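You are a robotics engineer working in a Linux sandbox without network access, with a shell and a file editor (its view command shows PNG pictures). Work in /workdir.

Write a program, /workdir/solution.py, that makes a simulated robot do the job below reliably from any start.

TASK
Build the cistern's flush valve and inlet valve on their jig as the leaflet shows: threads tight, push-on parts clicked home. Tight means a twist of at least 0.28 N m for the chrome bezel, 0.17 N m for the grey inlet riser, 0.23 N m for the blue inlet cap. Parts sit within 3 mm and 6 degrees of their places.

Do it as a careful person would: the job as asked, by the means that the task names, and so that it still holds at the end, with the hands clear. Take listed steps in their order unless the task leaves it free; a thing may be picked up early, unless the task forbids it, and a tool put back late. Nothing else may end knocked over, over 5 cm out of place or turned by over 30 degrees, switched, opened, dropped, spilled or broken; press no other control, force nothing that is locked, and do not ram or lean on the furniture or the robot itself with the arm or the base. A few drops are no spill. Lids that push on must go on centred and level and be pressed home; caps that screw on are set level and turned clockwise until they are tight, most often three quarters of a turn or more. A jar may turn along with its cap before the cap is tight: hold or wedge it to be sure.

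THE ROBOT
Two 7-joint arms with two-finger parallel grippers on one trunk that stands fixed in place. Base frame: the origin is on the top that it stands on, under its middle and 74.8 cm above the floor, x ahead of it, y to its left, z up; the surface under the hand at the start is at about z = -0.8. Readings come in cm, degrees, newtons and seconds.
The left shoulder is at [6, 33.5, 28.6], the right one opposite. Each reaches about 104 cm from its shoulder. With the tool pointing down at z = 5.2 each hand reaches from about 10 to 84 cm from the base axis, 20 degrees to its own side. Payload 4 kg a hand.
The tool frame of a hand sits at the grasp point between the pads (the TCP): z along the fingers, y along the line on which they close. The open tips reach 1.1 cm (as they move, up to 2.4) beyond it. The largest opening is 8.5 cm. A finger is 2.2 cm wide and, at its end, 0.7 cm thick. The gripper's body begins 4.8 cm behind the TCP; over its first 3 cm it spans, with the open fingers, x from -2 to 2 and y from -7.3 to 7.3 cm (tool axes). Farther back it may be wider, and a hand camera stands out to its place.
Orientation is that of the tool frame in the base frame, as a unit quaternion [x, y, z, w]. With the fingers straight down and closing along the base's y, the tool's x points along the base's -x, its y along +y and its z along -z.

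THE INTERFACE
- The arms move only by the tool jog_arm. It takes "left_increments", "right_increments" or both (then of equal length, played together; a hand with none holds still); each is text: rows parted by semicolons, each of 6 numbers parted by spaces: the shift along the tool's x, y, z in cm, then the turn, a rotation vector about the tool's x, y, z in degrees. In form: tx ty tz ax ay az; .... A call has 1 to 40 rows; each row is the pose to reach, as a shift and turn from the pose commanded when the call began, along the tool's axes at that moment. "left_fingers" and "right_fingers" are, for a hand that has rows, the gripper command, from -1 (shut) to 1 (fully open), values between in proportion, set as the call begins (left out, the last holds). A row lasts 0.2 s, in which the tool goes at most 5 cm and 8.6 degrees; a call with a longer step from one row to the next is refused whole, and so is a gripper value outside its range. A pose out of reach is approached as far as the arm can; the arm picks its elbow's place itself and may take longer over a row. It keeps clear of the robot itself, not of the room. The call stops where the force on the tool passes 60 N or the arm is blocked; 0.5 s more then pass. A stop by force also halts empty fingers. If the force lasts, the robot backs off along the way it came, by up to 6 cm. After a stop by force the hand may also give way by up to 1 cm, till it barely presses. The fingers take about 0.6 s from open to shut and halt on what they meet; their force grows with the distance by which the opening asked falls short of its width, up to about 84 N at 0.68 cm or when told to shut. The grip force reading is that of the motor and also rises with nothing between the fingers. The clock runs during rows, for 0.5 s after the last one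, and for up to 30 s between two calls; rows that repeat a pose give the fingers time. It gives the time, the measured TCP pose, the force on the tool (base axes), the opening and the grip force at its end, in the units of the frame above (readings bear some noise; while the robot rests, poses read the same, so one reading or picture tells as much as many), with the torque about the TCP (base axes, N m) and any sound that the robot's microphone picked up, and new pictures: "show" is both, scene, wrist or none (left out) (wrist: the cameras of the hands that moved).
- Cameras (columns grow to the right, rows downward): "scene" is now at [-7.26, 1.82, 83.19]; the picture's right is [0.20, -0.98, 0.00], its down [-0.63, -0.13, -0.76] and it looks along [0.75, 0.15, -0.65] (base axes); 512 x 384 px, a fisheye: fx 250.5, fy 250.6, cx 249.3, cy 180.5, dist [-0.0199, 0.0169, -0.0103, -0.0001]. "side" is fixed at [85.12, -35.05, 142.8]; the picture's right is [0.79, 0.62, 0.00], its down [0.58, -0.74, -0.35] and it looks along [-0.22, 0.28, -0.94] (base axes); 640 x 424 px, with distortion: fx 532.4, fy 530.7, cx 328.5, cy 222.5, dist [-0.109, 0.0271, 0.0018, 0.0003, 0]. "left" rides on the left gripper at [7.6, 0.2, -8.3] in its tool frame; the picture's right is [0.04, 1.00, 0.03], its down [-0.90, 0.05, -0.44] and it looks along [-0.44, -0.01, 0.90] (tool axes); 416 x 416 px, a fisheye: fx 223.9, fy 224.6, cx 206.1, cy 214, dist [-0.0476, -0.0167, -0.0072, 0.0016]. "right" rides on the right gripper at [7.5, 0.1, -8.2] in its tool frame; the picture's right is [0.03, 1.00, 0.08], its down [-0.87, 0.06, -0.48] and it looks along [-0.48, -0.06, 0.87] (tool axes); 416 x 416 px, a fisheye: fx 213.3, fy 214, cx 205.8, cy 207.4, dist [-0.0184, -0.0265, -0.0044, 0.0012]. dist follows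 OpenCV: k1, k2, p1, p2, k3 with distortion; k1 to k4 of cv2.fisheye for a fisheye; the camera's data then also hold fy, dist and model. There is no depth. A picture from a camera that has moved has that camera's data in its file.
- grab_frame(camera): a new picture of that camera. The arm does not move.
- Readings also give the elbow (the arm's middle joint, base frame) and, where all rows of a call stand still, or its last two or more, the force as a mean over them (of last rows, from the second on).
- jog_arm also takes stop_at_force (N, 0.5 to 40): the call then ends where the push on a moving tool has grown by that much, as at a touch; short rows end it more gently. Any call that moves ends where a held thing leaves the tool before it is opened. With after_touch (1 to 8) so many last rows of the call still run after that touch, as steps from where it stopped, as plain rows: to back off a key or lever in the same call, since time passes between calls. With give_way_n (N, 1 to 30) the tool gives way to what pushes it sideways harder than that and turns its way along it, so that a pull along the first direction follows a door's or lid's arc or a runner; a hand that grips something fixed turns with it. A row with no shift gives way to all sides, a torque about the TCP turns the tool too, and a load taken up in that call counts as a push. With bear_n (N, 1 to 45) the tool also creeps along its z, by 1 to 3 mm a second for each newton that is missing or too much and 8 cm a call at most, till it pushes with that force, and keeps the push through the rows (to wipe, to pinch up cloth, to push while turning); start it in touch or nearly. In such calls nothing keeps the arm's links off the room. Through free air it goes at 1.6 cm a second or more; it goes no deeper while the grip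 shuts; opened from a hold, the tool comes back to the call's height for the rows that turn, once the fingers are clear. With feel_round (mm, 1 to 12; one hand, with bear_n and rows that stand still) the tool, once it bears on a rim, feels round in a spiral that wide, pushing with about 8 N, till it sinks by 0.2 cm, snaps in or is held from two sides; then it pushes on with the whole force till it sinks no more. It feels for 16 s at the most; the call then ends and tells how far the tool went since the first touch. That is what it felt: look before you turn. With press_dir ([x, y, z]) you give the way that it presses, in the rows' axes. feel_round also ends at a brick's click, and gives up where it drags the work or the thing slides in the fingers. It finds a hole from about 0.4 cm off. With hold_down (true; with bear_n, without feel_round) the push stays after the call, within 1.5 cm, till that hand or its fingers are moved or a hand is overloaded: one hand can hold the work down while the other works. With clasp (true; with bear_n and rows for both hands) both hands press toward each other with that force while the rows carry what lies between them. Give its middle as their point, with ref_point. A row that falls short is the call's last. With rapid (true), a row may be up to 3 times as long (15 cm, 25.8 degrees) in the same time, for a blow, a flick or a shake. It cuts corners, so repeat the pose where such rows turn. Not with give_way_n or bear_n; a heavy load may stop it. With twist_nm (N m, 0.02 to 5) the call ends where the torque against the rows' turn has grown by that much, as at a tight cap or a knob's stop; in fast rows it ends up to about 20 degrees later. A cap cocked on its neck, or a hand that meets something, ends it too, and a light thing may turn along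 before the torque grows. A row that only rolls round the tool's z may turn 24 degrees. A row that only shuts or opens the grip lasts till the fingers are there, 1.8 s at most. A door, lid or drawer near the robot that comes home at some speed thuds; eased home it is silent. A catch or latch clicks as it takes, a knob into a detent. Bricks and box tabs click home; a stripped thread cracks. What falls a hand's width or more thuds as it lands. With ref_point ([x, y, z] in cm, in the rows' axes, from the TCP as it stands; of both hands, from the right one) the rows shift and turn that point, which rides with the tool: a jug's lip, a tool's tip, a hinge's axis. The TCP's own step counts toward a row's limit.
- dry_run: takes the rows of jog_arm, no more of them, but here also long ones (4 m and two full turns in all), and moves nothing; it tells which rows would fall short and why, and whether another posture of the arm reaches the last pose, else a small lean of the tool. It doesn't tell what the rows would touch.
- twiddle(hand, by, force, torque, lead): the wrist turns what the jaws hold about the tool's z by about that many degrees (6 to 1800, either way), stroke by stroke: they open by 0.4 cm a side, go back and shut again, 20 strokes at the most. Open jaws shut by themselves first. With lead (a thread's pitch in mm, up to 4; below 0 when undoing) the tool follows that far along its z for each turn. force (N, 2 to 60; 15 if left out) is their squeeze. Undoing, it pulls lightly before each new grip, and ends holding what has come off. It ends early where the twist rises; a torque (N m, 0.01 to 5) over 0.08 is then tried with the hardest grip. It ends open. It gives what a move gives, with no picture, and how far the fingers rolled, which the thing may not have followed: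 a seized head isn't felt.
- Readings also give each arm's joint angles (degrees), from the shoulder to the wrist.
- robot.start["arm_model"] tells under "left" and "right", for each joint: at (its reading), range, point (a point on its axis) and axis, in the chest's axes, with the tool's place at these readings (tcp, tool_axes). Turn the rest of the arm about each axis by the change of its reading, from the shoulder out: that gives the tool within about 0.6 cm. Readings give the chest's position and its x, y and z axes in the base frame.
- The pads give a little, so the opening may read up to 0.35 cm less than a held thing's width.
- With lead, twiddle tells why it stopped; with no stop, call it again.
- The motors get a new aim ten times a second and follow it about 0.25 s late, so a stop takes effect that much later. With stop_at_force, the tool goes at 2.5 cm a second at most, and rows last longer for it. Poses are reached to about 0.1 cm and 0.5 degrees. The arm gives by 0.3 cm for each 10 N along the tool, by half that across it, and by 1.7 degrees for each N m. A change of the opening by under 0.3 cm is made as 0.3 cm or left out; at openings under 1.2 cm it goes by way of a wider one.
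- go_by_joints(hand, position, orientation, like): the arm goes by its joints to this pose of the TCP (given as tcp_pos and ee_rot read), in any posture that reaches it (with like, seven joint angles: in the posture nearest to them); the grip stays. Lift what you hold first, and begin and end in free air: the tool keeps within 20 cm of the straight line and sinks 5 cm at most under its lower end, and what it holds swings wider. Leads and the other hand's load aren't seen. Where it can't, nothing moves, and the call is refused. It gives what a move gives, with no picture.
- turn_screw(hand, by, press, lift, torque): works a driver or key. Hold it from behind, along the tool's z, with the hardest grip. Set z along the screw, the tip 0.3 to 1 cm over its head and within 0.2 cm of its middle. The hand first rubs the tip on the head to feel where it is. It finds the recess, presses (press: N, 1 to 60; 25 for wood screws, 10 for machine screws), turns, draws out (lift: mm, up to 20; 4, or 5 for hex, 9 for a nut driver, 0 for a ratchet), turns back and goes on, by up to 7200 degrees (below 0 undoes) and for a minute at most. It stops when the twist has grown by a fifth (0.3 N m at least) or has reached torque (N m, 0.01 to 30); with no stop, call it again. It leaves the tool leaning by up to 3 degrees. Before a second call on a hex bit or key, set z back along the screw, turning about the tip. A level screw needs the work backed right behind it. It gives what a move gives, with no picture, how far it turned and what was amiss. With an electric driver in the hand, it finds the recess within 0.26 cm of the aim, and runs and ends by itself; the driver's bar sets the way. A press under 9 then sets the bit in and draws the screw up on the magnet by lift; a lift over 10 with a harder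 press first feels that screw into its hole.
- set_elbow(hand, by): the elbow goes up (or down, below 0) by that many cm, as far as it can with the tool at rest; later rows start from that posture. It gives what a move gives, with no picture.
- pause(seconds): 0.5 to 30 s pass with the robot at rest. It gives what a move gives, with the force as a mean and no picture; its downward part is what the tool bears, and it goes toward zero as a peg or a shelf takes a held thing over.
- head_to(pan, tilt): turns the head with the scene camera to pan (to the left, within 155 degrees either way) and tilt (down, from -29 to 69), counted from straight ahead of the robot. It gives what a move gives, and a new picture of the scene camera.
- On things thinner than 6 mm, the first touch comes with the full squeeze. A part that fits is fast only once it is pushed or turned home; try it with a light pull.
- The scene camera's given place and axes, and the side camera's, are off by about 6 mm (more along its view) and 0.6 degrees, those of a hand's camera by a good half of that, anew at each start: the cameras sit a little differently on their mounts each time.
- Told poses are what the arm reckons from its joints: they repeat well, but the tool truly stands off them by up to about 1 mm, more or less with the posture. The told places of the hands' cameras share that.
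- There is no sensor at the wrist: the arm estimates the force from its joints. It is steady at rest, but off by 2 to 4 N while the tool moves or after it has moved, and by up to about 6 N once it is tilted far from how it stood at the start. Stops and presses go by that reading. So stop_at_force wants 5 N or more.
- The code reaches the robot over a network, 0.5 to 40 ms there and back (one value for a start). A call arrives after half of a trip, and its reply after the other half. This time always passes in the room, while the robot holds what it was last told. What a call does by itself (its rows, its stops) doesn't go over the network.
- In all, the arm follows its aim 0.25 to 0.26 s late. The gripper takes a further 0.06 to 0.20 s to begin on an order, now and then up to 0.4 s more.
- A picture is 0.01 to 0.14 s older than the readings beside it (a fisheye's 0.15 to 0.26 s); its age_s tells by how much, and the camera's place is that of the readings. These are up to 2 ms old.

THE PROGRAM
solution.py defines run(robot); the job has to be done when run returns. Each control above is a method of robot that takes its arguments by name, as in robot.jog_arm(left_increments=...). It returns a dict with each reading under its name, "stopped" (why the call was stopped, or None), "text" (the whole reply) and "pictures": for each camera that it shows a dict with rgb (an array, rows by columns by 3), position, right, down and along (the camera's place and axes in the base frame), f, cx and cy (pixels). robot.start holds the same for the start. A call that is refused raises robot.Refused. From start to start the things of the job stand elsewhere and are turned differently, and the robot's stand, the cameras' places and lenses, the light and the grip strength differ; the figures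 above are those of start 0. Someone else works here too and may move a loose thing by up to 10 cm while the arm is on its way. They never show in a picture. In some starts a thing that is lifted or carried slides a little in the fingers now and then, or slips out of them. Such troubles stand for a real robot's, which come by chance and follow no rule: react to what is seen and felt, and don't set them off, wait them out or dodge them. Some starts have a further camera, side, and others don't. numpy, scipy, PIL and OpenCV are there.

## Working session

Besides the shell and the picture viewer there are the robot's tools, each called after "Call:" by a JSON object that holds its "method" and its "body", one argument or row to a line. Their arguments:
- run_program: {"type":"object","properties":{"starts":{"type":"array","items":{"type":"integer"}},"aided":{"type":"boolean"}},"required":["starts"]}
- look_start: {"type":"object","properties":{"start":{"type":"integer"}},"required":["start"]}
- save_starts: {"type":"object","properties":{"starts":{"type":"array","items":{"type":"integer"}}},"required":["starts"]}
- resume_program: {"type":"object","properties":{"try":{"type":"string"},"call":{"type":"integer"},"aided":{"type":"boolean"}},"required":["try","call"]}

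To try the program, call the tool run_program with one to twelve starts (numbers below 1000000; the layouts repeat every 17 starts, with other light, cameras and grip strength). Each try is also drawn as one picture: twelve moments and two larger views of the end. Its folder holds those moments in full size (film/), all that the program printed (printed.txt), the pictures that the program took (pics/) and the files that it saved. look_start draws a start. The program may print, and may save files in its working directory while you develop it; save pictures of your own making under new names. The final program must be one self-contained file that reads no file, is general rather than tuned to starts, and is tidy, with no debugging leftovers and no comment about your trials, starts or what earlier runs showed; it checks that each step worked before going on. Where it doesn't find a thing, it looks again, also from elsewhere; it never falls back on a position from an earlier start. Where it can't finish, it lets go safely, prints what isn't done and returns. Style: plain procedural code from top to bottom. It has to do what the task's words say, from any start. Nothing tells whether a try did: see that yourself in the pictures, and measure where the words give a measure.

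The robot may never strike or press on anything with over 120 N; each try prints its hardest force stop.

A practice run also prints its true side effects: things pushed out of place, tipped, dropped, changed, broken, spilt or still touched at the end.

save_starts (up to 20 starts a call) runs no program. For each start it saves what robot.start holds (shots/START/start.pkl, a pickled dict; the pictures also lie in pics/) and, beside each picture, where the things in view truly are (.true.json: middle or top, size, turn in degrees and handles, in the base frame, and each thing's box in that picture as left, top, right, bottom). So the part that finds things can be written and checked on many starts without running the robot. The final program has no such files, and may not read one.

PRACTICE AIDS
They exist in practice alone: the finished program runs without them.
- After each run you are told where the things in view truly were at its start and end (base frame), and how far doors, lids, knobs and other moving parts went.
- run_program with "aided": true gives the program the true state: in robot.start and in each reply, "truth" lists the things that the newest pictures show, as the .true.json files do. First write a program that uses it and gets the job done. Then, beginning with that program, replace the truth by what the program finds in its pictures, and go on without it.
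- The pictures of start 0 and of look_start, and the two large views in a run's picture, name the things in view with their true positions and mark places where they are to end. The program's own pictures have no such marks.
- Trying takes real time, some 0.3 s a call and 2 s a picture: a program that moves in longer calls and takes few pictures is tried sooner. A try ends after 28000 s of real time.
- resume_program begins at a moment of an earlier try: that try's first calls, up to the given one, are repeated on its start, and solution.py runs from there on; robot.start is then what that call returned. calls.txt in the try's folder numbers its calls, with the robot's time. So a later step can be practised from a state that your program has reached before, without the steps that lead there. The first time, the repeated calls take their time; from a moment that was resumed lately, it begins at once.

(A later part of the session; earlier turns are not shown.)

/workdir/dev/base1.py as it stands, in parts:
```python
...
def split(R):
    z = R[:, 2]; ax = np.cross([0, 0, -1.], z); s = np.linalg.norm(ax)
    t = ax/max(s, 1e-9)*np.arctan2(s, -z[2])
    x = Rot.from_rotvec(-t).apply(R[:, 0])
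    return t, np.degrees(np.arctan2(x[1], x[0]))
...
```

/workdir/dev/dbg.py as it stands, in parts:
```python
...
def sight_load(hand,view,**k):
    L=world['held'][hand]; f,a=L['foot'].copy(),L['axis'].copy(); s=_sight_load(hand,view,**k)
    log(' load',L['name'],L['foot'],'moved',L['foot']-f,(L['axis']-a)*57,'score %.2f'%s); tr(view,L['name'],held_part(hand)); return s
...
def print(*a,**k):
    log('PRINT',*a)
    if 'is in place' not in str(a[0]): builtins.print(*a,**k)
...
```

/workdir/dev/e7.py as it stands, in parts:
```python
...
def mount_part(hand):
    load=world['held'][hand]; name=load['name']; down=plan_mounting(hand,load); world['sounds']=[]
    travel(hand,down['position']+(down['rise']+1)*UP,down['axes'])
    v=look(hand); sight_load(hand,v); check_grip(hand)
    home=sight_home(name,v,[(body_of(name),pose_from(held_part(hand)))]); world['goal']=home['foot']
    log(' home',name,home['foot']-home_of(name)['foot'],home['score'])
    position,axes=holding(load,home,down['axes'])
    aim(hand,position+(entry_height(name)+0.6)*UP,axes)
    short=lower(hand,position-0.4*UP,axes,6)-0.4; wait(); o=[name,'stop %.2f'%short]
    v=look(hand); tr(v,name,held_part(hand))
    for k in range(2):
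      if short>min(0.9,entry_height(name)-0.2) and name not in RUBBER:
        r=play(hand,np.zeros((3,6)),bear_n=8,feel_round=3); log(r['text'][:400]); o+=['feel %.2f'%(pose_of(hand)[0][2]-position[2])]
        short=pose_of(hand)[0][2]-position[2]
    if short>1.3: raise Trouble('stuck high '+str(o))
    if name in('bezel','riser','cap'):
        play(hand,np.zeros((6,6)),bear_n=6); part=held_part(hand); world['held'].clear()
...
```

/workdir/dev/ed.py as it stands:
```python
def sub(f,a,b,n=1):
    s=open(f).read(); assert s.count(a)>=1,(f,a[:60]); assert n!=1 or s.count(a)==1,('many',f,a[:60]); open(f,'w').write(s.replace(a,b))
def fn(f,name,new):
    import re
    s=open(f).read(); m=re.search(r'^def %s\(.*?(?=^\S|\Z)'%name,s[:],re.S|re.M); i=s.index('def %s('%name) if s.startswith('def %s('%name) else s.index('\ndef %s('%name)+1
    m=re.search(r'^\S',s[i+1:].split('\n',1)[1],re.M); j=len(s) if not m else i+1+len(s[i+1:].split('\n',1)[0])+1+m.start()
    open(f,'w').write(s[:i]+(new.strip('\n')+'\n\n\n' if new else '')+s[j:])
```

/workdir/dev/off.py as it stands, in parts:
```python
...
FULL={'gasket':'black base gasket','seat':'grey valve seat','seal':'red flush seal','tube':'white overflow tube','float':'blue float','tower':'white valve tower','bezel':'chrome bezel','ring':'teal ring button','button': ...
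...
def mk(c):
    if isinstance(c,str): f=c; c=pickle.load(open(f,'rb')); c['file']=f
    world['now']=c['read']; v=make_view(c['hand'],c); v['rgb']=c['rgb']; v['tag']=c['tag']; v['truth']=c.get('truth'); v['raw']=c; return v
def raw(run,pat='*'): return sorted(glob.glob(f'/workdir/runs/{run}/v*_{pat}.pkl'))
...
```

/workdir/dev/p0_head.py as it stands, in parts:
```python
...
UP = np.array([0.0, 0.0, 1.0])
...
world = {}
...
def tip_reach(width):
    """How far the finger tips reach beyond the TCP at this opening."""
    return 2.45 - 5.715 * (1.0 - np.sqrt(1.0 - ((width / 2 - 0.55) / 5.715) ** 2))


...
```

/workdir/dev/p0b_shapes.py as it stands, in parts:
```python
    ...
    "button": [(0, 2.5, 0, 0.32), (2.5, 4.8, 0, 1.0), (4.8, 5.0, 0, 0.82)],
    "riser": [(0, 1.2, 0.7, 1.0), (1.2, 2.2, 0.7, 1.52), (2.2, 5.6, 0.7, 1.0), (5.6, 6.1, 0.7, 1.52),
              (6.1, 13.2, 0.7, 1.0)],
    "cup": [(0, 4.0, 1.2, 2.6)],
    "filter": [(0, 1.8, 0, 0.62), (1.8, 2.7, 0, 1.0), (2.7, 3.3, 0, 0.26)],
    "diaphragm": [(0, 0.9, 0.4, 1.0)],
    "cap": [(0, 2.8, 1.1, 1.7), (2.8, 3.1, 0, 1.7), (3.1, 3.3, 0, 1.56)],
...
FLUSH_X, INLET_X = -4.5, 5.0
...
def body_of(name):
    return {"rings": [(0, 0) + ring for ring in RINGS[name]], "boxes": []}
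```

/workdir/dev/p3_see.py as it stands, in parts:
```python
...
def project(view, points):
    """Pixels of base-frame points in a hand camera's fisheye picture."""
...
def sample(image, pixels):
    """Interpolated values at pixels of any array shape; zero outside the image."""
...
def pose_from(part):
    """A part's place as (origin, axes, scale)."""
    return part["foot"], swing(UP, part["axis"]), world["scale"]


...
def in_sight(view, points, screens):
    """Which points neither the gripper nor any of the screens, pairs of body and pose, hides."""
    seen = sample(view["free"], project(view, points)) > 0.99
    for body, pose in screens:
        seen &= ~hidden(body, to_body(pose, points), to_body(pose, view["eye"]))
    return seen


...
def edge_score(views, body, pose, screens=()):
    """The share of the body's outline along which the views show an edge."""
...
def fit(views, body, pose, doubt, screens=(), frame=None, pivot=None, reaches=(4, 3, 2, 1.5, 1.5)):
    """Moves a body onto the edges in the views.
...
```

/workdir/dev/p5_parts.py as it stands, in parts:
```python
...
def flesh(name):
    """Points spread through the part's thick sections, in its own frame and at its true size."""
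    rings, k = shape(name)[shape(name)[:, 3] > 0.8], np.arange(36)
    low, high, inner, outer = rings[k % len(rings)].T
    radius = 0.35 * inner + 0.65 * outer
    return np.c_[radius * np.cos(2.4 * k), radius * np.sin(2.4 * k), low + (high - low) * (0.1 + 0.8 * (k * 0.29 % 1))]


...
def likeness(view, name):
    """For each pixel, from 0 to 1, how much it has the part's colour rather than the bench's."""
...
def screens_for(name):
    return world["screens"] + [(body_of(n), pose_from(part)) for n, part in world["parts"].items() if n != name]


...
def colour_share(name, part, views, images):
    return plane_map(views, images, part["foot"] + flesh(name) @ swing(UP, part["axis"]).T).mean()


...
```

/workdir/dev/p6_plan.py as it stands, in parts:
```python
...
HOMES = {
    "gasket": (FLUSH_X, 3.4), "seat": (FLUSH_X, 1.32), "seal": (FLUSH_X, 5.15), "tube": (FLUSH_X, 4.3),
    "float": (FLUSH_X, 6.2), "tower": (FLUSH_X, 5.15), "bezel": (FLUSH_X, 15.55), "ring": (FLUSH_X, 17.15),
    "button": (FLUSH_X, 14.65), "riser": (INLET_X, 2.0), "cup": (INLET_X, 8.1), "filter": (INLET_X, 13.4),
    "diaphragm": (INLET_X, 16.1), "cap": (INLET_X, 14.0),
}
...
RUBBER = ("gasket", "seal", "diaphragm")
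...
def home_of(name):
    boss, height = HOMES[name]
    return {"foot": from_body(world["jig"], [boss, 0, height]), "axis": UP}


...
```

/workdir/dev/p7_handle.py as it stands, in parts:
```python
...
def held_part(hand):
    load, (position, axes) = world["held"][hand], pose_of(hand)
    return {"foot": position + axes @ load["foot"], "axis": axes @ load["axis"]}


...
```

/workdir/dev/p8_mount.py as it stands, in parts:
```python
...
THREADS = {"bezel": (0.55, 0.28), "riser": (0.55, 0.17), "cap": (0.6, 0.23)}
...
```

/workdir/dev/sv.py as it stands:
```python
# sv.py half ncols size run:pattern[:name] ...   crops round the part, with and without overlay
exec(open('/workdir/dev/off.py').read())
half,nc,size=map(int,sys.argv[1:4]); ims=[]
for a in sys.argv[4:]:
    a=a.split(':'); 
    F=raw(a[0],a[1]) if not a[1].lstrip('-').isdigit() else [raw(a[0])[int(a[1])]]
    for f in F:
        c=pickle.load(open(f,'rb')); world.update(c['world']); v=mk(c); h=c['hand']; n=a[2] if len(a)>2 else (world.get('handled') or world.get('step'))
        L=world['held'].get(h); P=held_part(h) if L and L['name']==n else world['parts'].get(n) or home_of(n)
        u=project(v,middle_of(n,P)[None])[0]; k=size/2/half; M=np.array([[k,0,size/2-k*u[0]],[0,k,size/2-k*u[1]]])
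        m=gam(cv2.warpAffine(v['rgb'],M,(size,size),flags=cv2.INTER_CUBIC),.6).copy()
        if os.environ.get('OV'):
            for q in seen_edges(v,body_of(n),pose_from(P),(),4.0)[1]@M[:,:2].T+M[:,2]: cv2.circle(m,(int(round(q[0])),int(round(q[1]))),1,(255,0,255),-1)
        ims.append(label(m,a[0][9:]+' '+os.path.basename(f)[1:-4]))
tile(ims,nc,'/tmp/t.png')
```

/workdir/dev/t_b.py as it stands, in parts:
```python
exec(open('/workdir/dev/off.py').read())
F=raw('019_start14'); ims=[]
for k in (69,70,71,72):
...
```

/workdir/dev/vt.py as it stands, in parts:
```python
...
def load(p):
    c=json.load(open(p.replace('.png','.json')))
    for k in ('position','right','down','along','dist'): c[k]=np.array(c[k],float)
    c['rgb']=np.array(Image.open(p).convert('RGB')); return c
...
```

View /tmp/t.png

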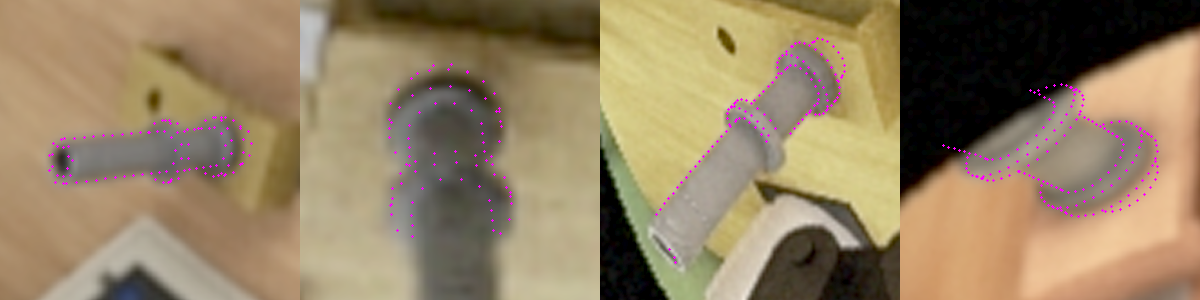

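```bash
cd /workdir/dev; L=../runs/026_start3/log.txt; grep -n -B3 -A3 "HEARD" $L | head -40 | cut -c1-140; grep -n "set_fingers<screw" $L | head -18 | cut -c1-140;  n=$(grep -n "DONE bezel" $L | cut -d: -f1); sed -n "$((n-9)),$((n-3))p" $L | cut -c1-130
```

```text
41-   go_joints<screw<fasten<fas t618 r [33.78 -2.72 17.94]  F [-0.8  0.4  3.1] Tz-0.01 w 6.31 0.1 e[-4 -2  0]  
42-   set_fingers<screw<fasten<f t619 r [33.78 -2.71 17.96]  F [-0.9  0.3  3.7] Tz0.00 w 5.32 71.0 e[-4 -1  2]  
43-   screw<fasten<fasten t620 r [33.8  -2.69 17.95]  F [-4.7 -4.  26.1] Tz-0.03 w 5.32 72.1 e[ -2   1 111]  
44:   go_joints<screw<fasten<fas t621 r [33.81 -2.68 17.93]  F [-4.6 -4.8 25.5] Tz0.12 w 5.32 72.0 e[ -1   2 109]  HEARD pop
45-   go_joints<screw<fasten<fas t622 r [33.82 -2.68 17.92]  F [-5.3 -4.5 25.9] Tz0.01 w 5.32 72.0 e[  0   2 108]  
46-   go_joints<screw<fasten<fas t624 r [33.83 -2.68 17.92]  F [-4.6 -4.3 25. ] Tz-0.01 w 5.32 72.3 e[  1   2 108]  
47-   go_joints<screw<fasten<fas t625 r [33.84 -2.69 17.91]  F [-6.  -5.2 24.7] Tz0.25 w 5.32 72.3 e[  2   1 107]  
--
57-   go_joints<screw<fasten<fas t637 r [33.87 -2.74 17.86]  F [-5.1 -4.  22.7] Tz0.16 w 5.32 71.8 e[  5  -4 102]  
58-   go_joints<screw<fasten<fas t639 r [33.85 -2.72 17.86]  F [-5.  -4.  21.8] Tz0.33 w 5.32 72.2 e[  3  -2 102]  
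59-   screw<fasten<fasten t639 r [33.85 -2.73 17.86]  F [-2.  -0.6  5.3] Tz0.32 w 5.32 71.1 e[ 3 -3 22]  
60:   set_fingers<screw<fasten<f t641 r [33.84 -2.73 17.86]  F [-1.1  0.1  0.9] Tz0.28 w 6.4 0.1 e[ 2 -3 22]  HEARD snap
61-   go_joints<screw<fasten<fas t645 r [33.85 -2.71 17.91]  F [0.  0.1 1.8] Tz0.10 w 6.4 0.0 e[-1  3  1]  
62-   go_joints<screw<fasten<fas t650 r [33.84 -2.72 17.94]  F [ 0.  -0.5  0.3] Tz0.11 w 6.4 0.2 e[ 2 -1  0]  
63-   set_fingers<screw<fasten<f t652 r [33.8  -2.73 17.97]  F [-0.9 -0.8  0.7] Tz0.10 w 5.24 82.4 e[-2 -2  3]  
--
309-   press t985 r [33.87 -2.67 20.68]  F [ 0.3 -1.  20.5] Tz0.12 w 2.75 1.2 e[13 13 86]  
310-   press t986 r [33.86 -2.66 20.68]  F [-0.2 -1.6 24.1] Tz0.10 w 2.75 2.0 e[ 15  18 108]  
311-   press t987 r [33.87 -2.65 20.67]  F [-0.1 -0.7 27.2] Tz0.17 w 2.75 1.9 e[ 18  25 129]  
312:   press t988 r [33.87 -2.7  20.57]  F [ 0.  -0.8 29.1] Tz0.14 w 2.79 2.9 e[ 22  25 141]  HEARD snap
313-   glide<press t989 r [33.85 -2.77 21.28]  F [-0.4 -0.6  0.5] Tz0.11 w 2.75 0.1 e[ 1 -4  0]  
314-   back_off<draw_back<press t990 r [33.85 -2.69 24.03]  F [-1.  -0.7  0.2] Tz0.10 w 2.75 0.0 e[1 4 5]  
315-PRINT ring CLICKED ['snap']
--
794-   creep<<genexpr><insert t1502 l [ 34.13 -12.82  18.62] d[-0.06 -0.02  0.06] F [-0.9  2.5  5. ] Tz-0.16 w 1.72 5.3 e[ 3 -2 12]  
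795-   creep<<genexpr><insert t1503 l [ 34.13 -12.84  18.6 ] d[-0.06 -0.04  0.04] F [-1.1  2.4  6. ] Tz-0.17 w 1.72 5.6 e[ 3 -4 25]  
796-   back_off<put_in<build_in t1504 l [ 34.1  -12.77  18.6 ] d[-0.09  0.03  0.04] F [-0.4  1.8  2. ] Tz-0.16 w 1.72 5.3 e[0 3 0]  
797:   set_fingers<release<put_in t1505 l [ 34.1  -12.77  18.59]  F [-0.4  1.6  1.4] Tz-0.18 w 3.81 0.0 e[ 0  0 -1]  HEARD thud
798-   release<put_in<build_in t1506 l [ 34.07 -12.76  23.01]  F [-0.7  0.2  0. ] Tz-0.24 w 3.81 0.0 e[-3  1 -9]  
799-   set_fingers<put_in<build_i t1507 l [ 34.07 -12.77  23.01]  F [-0.8  0.2  0.1] Tz-0.24 w 8.51 0.1 e[-3  0 -9]  
800-   wait<look<put_in<build_in< t1508 l [ 34.07 -12.77  23.01]  F [-0.8  0.2  0.1] Tz-0.24 w 8.51 0.0 e[-3  0 -9]  
42:   set_fingers<screw<fasten<f t619 r [33.78 -2.71 17.96]  F [-0.9  0.3  3.7] Tz0.00 w 5.32 71.0 e[-4 -1  2]  
60:   set_fingers<screw<fasten<f t641 r [33.84 -2.73 17.86]  F [-1.1  0.1  0.9] Tz0.28 w 6.4 0.1 e[ 2 -3 22]  HEARD snap
63:   set_fingers<screw<fasten<f t652 r [33.8  -2.73 17.97]  F [-0.9 -0.8  0.7] Tz0.10 w 5.24 82.4 e[-2 -2  3]  
81:   set_fingers<screw<fasten<f t674 r [33.77 -2.68 17.92]  F [-0.3 -0.5  2. ] Tz0.18 w 6.4 0.1 e[-5  3 28]  
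84:   set_fingers<screw<fasten<f t684 r [33.77 -2.66 17.95]  F [-1.4 -0.2  1.5] Tz0.28 w 5.28 82.6 e[-3  5  1]  
102:   set_fingers<screw<fasten<f t705 r [33.8  -2.68 17.88]  F [-0.4 -1.   1.7] Tz0.12 w 6.31 0.0 e[ 0  3 24]  
105:   set_fingers<screw<fasten<f t716 r [33.81 -2.68 17.94]  F [-1.1  0.5  1.6] Tz-0.02 w 5.32 72.6 e[0 3 0]  
123:   set_fingers<screw<fasten<f t737 r [33.8  -2.66 17.87]  F [-1.5 -0.5  1.8] Tz0.31 w 6.4 0.0 e[-1  5 23]  
126:   set_fingers<screw<fasten<f t748 r [33.82 -2.74 17.91]  F [-0.6 -0.9  0.8] Tz-0.03 w 5.24 82.4 e[ 1 -2 -3]  
144:   set_fingers<screw<fasten<f t770 r [33.75 -2.64 17.85]  F [0.2 0.9 1.1] Tz0.15 w 6.4 0.1 e[-6  8 21]  
147:   set_fingers<screw<fasten<f t780 r [33.8  -2.7  17.94]  F [-0.9  0.7  3. ] Tz0.01 w 5.28 82.4 e[1 3 0]  
165:   set_fingers<screw<fasten<f t802 r [33.81 -2.78 17.68]  F [-0.6  0.6  2.8] Tz0.29 w 6.31 0.1 e[ 2 -5  4]  
168:   set_fingers<screw<fasten<f t812 r [33.78 -2.69 17.93]  F [-1.6 -0.1  2.9] Tz0.02 w 5.32 73.6 e[-1  4 -1]  
186:   set_fingers<screw<fasten<f t834 r [33.79 -2.69 17.87]  F [-0.4  0.6  2.2] Tz0.20 w 6.4 0.1 e[ 0  4 23]  
189:   set_fingers<screw<fasten<f t844 r [33.79 -2.72 17.94]  F [ 0.4 -0.2  1.2] Tz0.01 w 5.24 82.5 e[0 2 0]  
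206:   set_fingers<screw<fasten<f t864 r [33.75 -2.77 17.67]  F [-1.  -0.3  1.5] Tz-0.01 w 6.4 0.1 e[-4 -3  3]  
450:   set_fingers<screw<fasten<f t1114 r [ 33.82 -12.19  14.75]  F [-2.1  0.4  2. ] Tz0.15 w 2.05 79.6 e[-9  4  3]  
468:   set_fingers<screw<fasten<f t1136 r [ 33.82 -12.18  14.66]  F [-0.3 -0.1  1. ] Tz0.02 w 2.99 0.1 e[-9  5 24]  
   go_joints<screw<fasten<fas t859 r [33.75 -2.67 17.89]  F [-4.9 -2.6 24.7] Tz0.14 w 5.24 82.5 e[ -4   7 105]  
   go_joints<screw<fasten<fas t860 r [33.75 -2.67 17.88]  F [-3.8 -3.4 24.1] Tz0.39 w 5.24 82.7 e[ -4   7 104]  
   go_joints<screw<fasten<fas t861 r [33.77 -2.66 17.87]  F [-5.  -3.1 23.1] Tz0.32 w 5.24 82.6 e[ -2   8 103]  
   go_joints<screw<fasten<fas t862 r [33.76 -2.66 17.87]  F [-4.3 -4.7 24.5] Tz1.67 w 5.24 83.0 e[ -3   8 103]  
   screw<fasten<fasten t863 r [33.75 -2.66 17.87]  F [-1.3 -1.5  8.3] Tz1.66 w 5.24 82.8 e[-4  8 23]  
   set_fingers<screw<fasten<f t864 r [33.75 -2.77 17.67]  F [-1.  -0.3  1.5] Tz-0.01 w 6.4 0.1 e[-4 -3  3]  
   back_off<draw_back<screw t866 r [33.78 -2.78 22.77]  F [-0.8 -0.9 -0.9] Tz0.19 w 6.4 0.1 e[-1 -4  3]  
```

```bash
cd /workdir/dev; export OMP_NUM_THREADS=1 OPENBLAS_NUM_THREADS=1; python3 - <<'EOF'
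exec(open('/workdir/dev/ed.py').read())
sub('p0b_shapes.py','"diaphragm": [(0, 0.9, 0.4, 1.0)]','"diaphragm": [(0, 0.8, 0.33, 0.95)]')
sub('p0b_shapes.py','''(1.2, 2.2, 0.7, 1.52), (2.2, 5.6, 0.7, 1.0), (5.6, 6.1, 0.7, 1.52),
              (6.1, 13.2, 0.7, 1.0)]''','''(1.2, 2.2, 0.7, 1.55), (2.2, 5.7, 0.7, 1.0), (5.7, 6.35, 0.7, 1.55),
              (6.35, 13.2, 0.7, 1.0)]''')
sub('p6_plan.py','''"bezel": (FLUSH_X, 15.55), "ring": (FLUSH_X, 17.15),
    "button": (FLUSH_X, 14.65), "riser": (INLET_X, 2.0), "cup": (INLET_X, 8.1), "filter": (INLET_X, 13.4),
    "diaphragm": (INLET_X, 16.1), "cap": (INLET_X, 14.0),''','''"bezel": (FLUSH_X, 15.55), "ring": (FLUSH_X, 17.2),
    "button": (FLUSH_X, 14.65), "riser": (INLET_X, 2.05), "cup": (INLET_X, 8.42), "filter": (INLET_X, 13.45),
    "diaphragm": (INLET_X, 16.15), "cap": (INLET_X, 14.15),''')
EOF
cat > /tmp/t3.py <<'EOF'
exec(open('/workdir/dev/off.py').read())
names=list(HOMES)
def feat(n,v):
    home=home_of(n); home['foot']=home['foot']+(0.5*UP if n in THREADS else 0); sc=screens_for(n)
    pose=fit([v],body_of(n),pose_from(home),(.15,.15,.1,1.5,1.5,0,0),sc); P={'foot':pose[0],'axis':pose[1][:,2]}
    pts=P['foot']+flesh(n)@pose[1].T; k=in_sight(v,pts,sc)
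    return '%s e%.2f c%.2f(%d)'%(n,edge_score([v],body_of(n),pose,sc),sample(likeness(v,n),project(v,pts))[k].mean() if k.any() else -1,k.sum())
for run in ('019_start3','019_start14','026_start3'):
    seen=set()
    for f in raw(run):
        tag=os.path.basename(f)[5:-4]; kind,n=tag.split('-')
        if kind not in('putin','H','mountpart','pick') or n not in names: continue
        c=pickle.load(open(f,'rb')); world.update(c['world']); h=c['hand']
        if h in world['held']:
            n=world['held'][h]['name']
            if n in RUBBER and (kind,n) not in seen:
                seen.add((kind,n)); v=mk(c); P=held_part(h); Q=dict(P,foot=P['foot']-v['tool'][:,0]*0); print('   held',kind,n,'%.2f c%.2f'%(sight_load(h,v,False),colour_share(n,P,[v],[likeness(v,n)])))
            continue
        if kind=='pick' or n in seen: continue
        seen.add(n); v=mk(c); a=feat(n,v); world['parts'][n]=home_of(n); print(run,a,'|',feat(names[names.index(n)+1],v))
EOF
python3 /tmp/t3.py 2>&1 | grep -v Warn
```

```text
   held pick gasket 0.22 c0.42
   held mountpart gasket 0.52 c0.49
019_start3 gasket e0.42 c1.00(24) | seat e0.17 c0.00(14)
019_start3 seat e0.68 c0.74(34) | seal e0.50 c0.00(36)
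   held pick seal 0.74 c0.78
   held mountpart seal 0.63 c0.68
019_start3 seal e0.76 c1.00(36) | tube e0.29 c0.01(31)
019_start3 tube e0.70 c0.86(35) | float e0.32 c0.00(27)
019_start3 float e0.58 c0.90(28) | tower e0.23 c0.31(35)
019_start3 tower e0.53 c0.89(36) | bezel e0.12 c0.67(36)
019_start3 bezel e0.67 c0.75(31) | ring e0.33 c0.00(36)
   held pick gasket 0.25 c0.39
   held mountpart gasket 0.47 c0.47
019_start14 gasket e0.69 c1.00(24) | seat e0.17 c0.00(20)
019_start14 seat e0.74 c0.71(32) | seal e0.51 c0.00(36)
   held pick seal 0.74 c0.51
   held mountpart seal 0.64 c0.62
019_start14 seal e0.74 c0.98(36) | tube e0.25 c0.06(30)
019_start14 tube e0.73 c0.93(33) | float e0.44 c0.00(27)
019_start14 float e0.57 c0.89(28) | tower e0.23 c0.14(35)
019_start14 tower e0.58 c0.96(34) | bezel e0.15 c0.70(36)
019_start14 bezel e0.52 c0.85(36) | ring e0.33 c0.00(36)
019_start14 ring e0.33 c0.55(36) | button e0.43 c0.00(35)
026_start3 bezel e0.64 c0.87(36) | ring e0.41 c0.00(36)
026_start3 ring e0.69 c1.00(36) | button e0.31 c0.00(35)
026_start3 button e0.55 c0.86(36) | riser e0.17 c0.68(36)
026_start3 riser e0.59 c0.81(36) | cup e0.19 c0.18(30)
026_start3 cup e0.73 c0.87(29) | filter e0.24 c0.00(36)
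026_start3 filter e0.62 c1.00(36) | diaphragm e0.31 c0.00(36)
   held pick diaphragm 0.51 c0.00
   held putin diaphragm 0.42 c0.12
026_start3 diaphragm e0.27 c0.00(36) | cap e0.15 c0.00(36)
```

```bash
cd /workdir/dev; export OMP_NUM_THREADS=1 OPENBLAS_NUM_THREADS=1; cat > /tmp/t4.py <<'EOF'
exec(open('/workdir/dev/off.py').read())
for run in ('019_start1','019_start3','019_start14'):
    last=None
    for f in raw(run):
        c=pickle.load(open(f,'rb')); T={t['name']:t for t in c['truth']}
        g=T.get(FULL['gasket'])
        if g and (g['centre'],g.get('size'))!=last: last=(g['centre'],g.get('size')); print(run,os.path.basename(f)[1:-4],g['centre'],g.get('size'),g.get('top_z'),g.get('foot_top_z'),T.get(FULL['seat'],{}).get('centre'),T.get(FULL['seal'],{}).get('centre'))
print(g or last)
EOF
python3 /tmp/t4.py; python3 sv.py 70 4 300 019_start3:H-gasket 019_start14:H-gasket 019_start1:H-gasket  019_start3:mountpart-gasket 019_start14:mountpart-gasket 019_start3:mountpart-seat:gasket
```

```text
019_start1 000_overview- [38.3, -13.7, -0.4] None -0.1 None [45.3, 28.1, 1.3] [16.2, 26.5, -0.4]
019_start1 022_mountpart-gasket [30.6, -2.3, 6.5] None 7.2 None [45.3, 28.1, 1.3] [16.2, 26.5, -0.4]
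019_start1 023_mountpart-gasket [30.8, -2.6, 3.1] None 4.0 None [45.3, 28.1, 1.3] [16.2, 26.5, -0.4]
019_start1 024_H-gasket [30.9, -2.5, 2.9] None 3.7 None [45.3, 28.1, 1.3] [16.2, 26.5, -0.4]
019_start3 000_overview- [17.8, -11.6, 0.1] None 0.4 None [20.0, -1.5, 1.9] [45.9, -4.0, 0.1]
019_start3 022_mountpart-gasket [34.1, -3.4, 7.2] None 7.9 None [20.0, -1.5, 1.9] [45.9, -4.0, 0.1]
019_start3 023_mountpart-gasket [34.3, -3.7, 3.8] None 4.7 None [20.0, -1.5, 1.9] [45.9, -4.0, 0.1]
019_start3 024_H-gasket [34.3, -3.8, 3.5] None 4.4 None [20.0, -1.5, 1.9] [45.9, -4.0, 0.1]
019_start3 028_mountpart-seat [34.2, -3.2, 4.7] None 6.1 None [33.8, -2.8, 6.2] [45.9, -4.0, 0.1]
019_start3 029_H-seat [34.0, -2.8, 3.4] None 3.8 None [33.8, -2.8, 3.3] [45.9, -4.0, 0.1]
019_start14 000_overview- [34.3, -23.6, -0.4] None 0.0 None [38.9, -15.1, 1.4] [43.2, 2.9, -0.4]
019_start14 019_pick-gasket [34.3, -23.6, -0.3] None 0.1 None [38.9, -15.1, 1.4] [43.2, 2.9, -0.4]
019_start14 020_mountpart-gasket [44.2, -8.1, 6.7] None 7.4 None [38.9, -15.1, 1.4] [43.2, 2.9, -0.4]
019_start14 021_mountpart-gasket [44.0, -8.1, 3.4] None 4.1 None [38.9, -15.1, 1.4] [43.2, 2.9, -0.4]
019_start14 022_H-gasket [44.1, -7.7, 3.0] None 3.3 None [38.9, -15.1, 1.4] [43.2, 2.9, -0.4]
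{'name': 'black base gasket', 'centre': [44.1, -7.7, 3.0], 'corners': [[46.7, -8.6, 2.6], [44.8, -5.1, 2.6], [41.4, -7.2, 2.6], [43.9, -10.4, 3.3]], 'top_z': 3.3}
```

View /tmp/t.png

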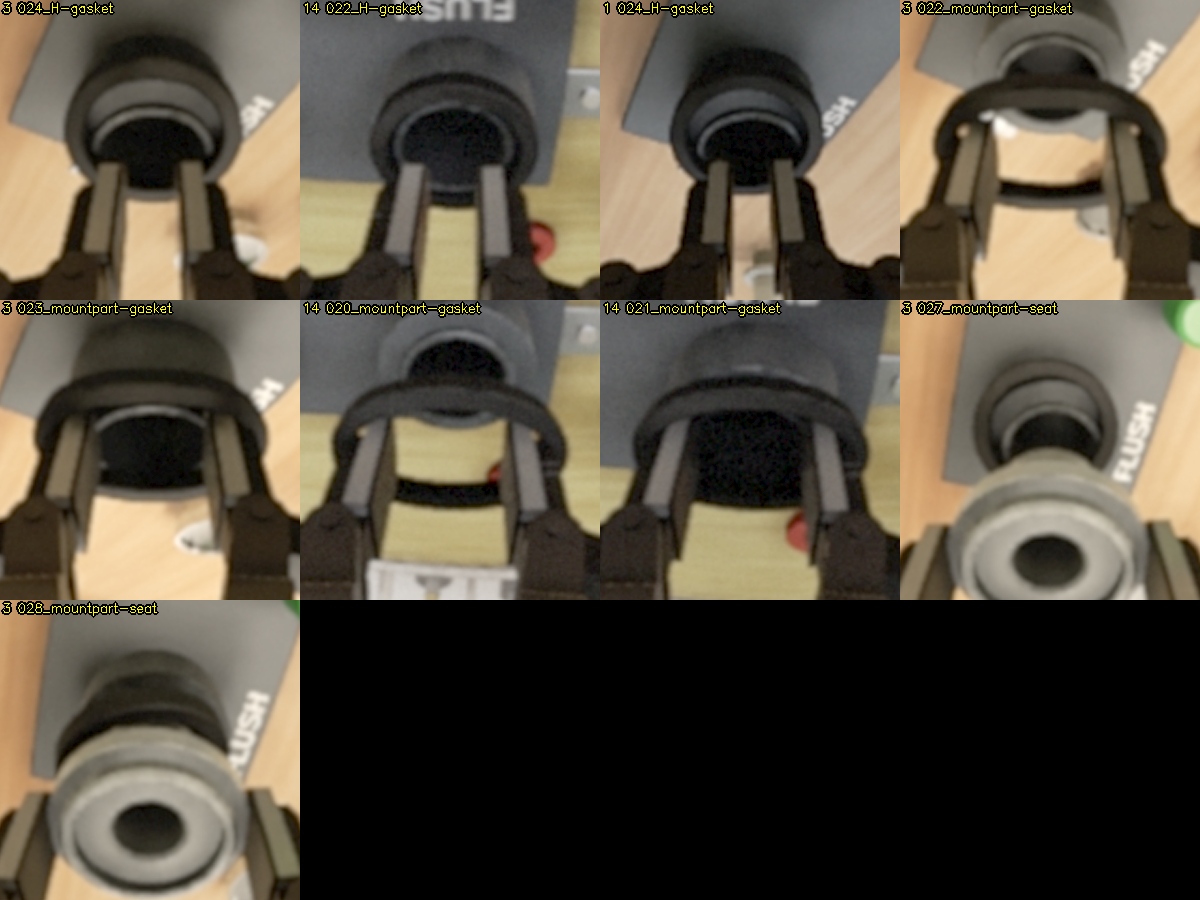

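```bash
cd /workdir/dev; export OMP_NUM_THREADS=1 OPENBLAS_NUM_THREADS=1; cat > /tmp/t4.py <<'EOF'
exec(open('/workdir/dev/off.py').read())
for run in ('019_start1','019_start3','019_start14'):
    for f in raw(run,'*-gasket'):
        c=pickle.load(open(f,'rb')); T={t['name']:t for t in c['truth']}; world.update(c['world']); v=mk(c)
        g=T.get(FULL['gasket']); tip=v['tcp']+tip_reach(v['width'])*v['tool'][:,2]; R=v['tool']*[1,1,-1]
        print(run[9:],os.path.basename(f)[1:10],'w',v['width'],'c',(g['centre']-tip)@R,'top %.2f'%(g['top_z']-tip[2]),'home',((home_of('gasket')['foot']-tip)@R) if 'pick' not in f else '',str(np.round((g['corners']-tip)@R,1)).replace('\n',''))
EOF
python3 /tmp/t4.py; cat ../runs/018*/printed.txt | cut -c1-150 | head -16;  cat ../runs/017*/printed.txt | cut -c1-150 | head -12
```

```text
1 020_pick- w 3.46 c [-0.01  0.03 -3.26] top -2.96 home  [[ 1.2  2.3 -3. ] [ 2.2 -1.4 -3. ] [-0.7 -2.5 -3.7] [-2.3  0.9 -3. ]]
1 021_pick- w 2.97 c [ 0.   -0.01  0.29] top 0.69 home  [[ 1.2  2.7  0.6] [ 1.  -2.9  0.6] [-1.5 -2.4  0.6] [-1.3  2.6  0.6]]
1 022_mount w 2.97 c [-0.02 -0.01  0.36] top 1.06 home [ 0.03  0.01 -3.85] [[ 1.3  2.7  0.7] [ 0.9 -2.9  0.6] [-1.5 -2.4  0. ] [-1.3  2.7  0.7]]
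1 023_mount w 2.97 c [0.08 0.02 0.38] top 1.25 home [-0.7   0.06 -0.63] [[ 1.3  2.7  0.7] [ 0.9 -2.9  0.6] [-1.4 -2.4 -0. ] [-1.2  2.6  0. ]]
1 024_H-gas w 1.12 c [ 0.62 -0.15 -1.91] top -1.21 home [-0.17  0.03 -2.72] [[ 2.4  1.7 -1.4] [ 2.3 -2.1 -1.6] [-0.8 -2.3 -2.4] [-1.2  1.5 -2.4]]
3 020_pick- w 3.48 c [ 0.03  0.05 -3.34] top -3.04 home  [[ 2.7  0.9 -3. ] [ 0.5 -2.7 -3. ] [-2.7 -0.2 -3. ] [-0.1  2.9 -3.7]]
3 021_pick- w 3.17 c [ 0.06 -0.02  0.32] top 0.72 home  [[ 0.9  3.1  0.6] [ 1.4 -2.7  0.7] [-1.2 -2.8  0.7] [-1.   3.   0.7]]
3 022_mount w 3.17 c [0.03 0.01 0.33] top 1.02 home [-0.08 -0.05 -3.92] [[ 0.8  3.1  0.6] [ 1.4 -2.7  0.7] [-1.2 -2.9 -0. ] [-1.   3.  -0. ]]
3 023_mount w 3.17 c [ 0.1  -0.01  0.36] top 1.22 home [-0.72 -0.05 -0.68] [[ 0.9  3.1  0.7] [ 1.4 -2.8  0.7] [-1.1 -2.8 -0.1] [-1.   3.  -0. ]]
3 024_H-gas w 1.47 c [ 0.87  0.02 -1.95] top -1.21 home [-0.11 -0.06 -2.73] [[ 3.   1.6 -1.5] [ 2.2 -2.4 -1.5] [-1.1 -1.9 -2.4] [-0.9  2.2 -2.3]]
14 018_pick- w 3.48 c [-0.05  0.09 -3.23] top -2.84 home  [[ 2.7 -0.4 -3.5] [ 0.3 -2.6 -3.5] [-2.7  0.2 -3.5] [ 0.2  2.8 -2.8]]
14 019_pick- w 3.16 c [0.09 0.03 0.41] top 0.81 home  [[ 1.2 -2.9  0.7] [-1.4 -2.7  0.7] [-1.3  2.7  0.7] [ 1.2  2.9  0.7]]
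14 020_mount w 3.16 c [ 0.08 -0.08  0.35] top 1.04 home [ 0.11  0.02 -3.88] [[ 1.1 -3.   0.7] [-1.4 -2.7  0. ] [-1.4  2.6  0. ] [ 1.2  2.8  0.7]]
14 021_mount w 3.16 c [ 0.05 -0.01  0.39] top 1.08 home [-0.47 -0.1  -0.59] [[ 1.1 -3.   0.6] [-1.5 -2.7 -0. ] [-1.4  2.7 -0. ] [ 1.2  2.8  0.7]]
14 022_H-gas w 1.39 c [ 0.09 -0.05 -2.13] top -1.82 home [-0.08 -0.15 -2.65] [[ 0.2 -2.8 -1.8] [-2.5 -0.  -2.9] [ 0.3  2.7 -1.8] [ 2.7 -0.6 -1.4]]
touch 0.09798757559231097 7.45
gas in 0.06 0.3 0.45 0 | tips 0.10 sq 3.01 F-1| mid-tips -2.7 thick 0.8 F1| moved [-1.   0.1  0. ]
gas in 0.06 0.6 0.45 0 | tips 0.05 sq 2.72 F-2| mid-tips 0.4 thick 0.6 F-1| moved [-0.2  0.   0. ]
gas in 0.06 0.9 0.45 0 | tips -0.02 sq 2.49 F-1| mid-tips 0.4 thick 0.8 F-2| moved [-0.1 -0.   0. ]
gas in 0.15 0.6 0.45 0 | tips 0.19 sq 2.78 F-2| mid-tips 0.1 thick 1.2 F-2| moved [-0.1 -0.   0. ]
gas in 0.25 0.6 0.45 0 | tips 0.22 sq 2.78 F-1| mid-tips -2.9 thick 0.8 F-0| moved [-0.5  1.1  0. ]
gas in -0.1 0.6 0.65 0 | tips 0.01 sq 2.81 F-1| mid-tips 0.4 thick 0.8 F0| moved [-0.1 -0.   0. ]
gas in 0.06 0.6 0.45 0.25 | tips 0.05 sq 2.78 F-1| mid-tips 0.4 thick 0.8 F-0| moved [ 0.5 -0.   0. ]
gas in 0.06 0.6 0 0 | tips 0.06 sq 2.78 F-1| mid-tips 0.3 thick 0.8 F-2| moved [-0.1  0.1  0. ]
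gas in 0.06 0.6 -0.1 0 | tips 0.07 sq 2.78 F-2| mid-tips 0.4 thick 0.6 F-0| moved [0. 0. 0.]
gas wall 0.06 0.7 0.3 0 | tips 0.05 sq 4.90 F-2| mid-tips -2.7 thick 0.8 F-1| moved [-0.1 -2.1  0. ]
gas wall 0.06 0.62 0.3 0 | tips 0.08 sq 5.13 F-1| mid-tips 0.2 thick 1.0 F-2| moved [-0.   0.1  0. ]
gas wall 0.06 0.7 0.1 0 | tips 0.08 sq 4.84 F-1| mid-tips -2.7 thick 0.8 F6| moved [-0.1  0.6  0. ]
gas wall 0.06 0.62 0.1 0 | tips 0.01 sq 5.04 F-1| mid-tips 0.2 thick 1.2 F-1| moved [-0.1  0.1  0. ]
touch 0.09798757559231097 7.45
gas out 0.06 0.3 0.45 0 | tips 0.04 sq 0.34 F-1| mid-tips -0.7 thick 5.2 F9| moved [ 0.6 -0.3 -2.3]
shaken [ 34.8 -24.1   1.9]
shaken [ 34.8 -24.1   1.9]
shaken [ 34.8 -24.1   1.9]
Traceback (most recent call last):
  File "solution.py", line 1585, in run
    trial(h,'gasket',*a)
```

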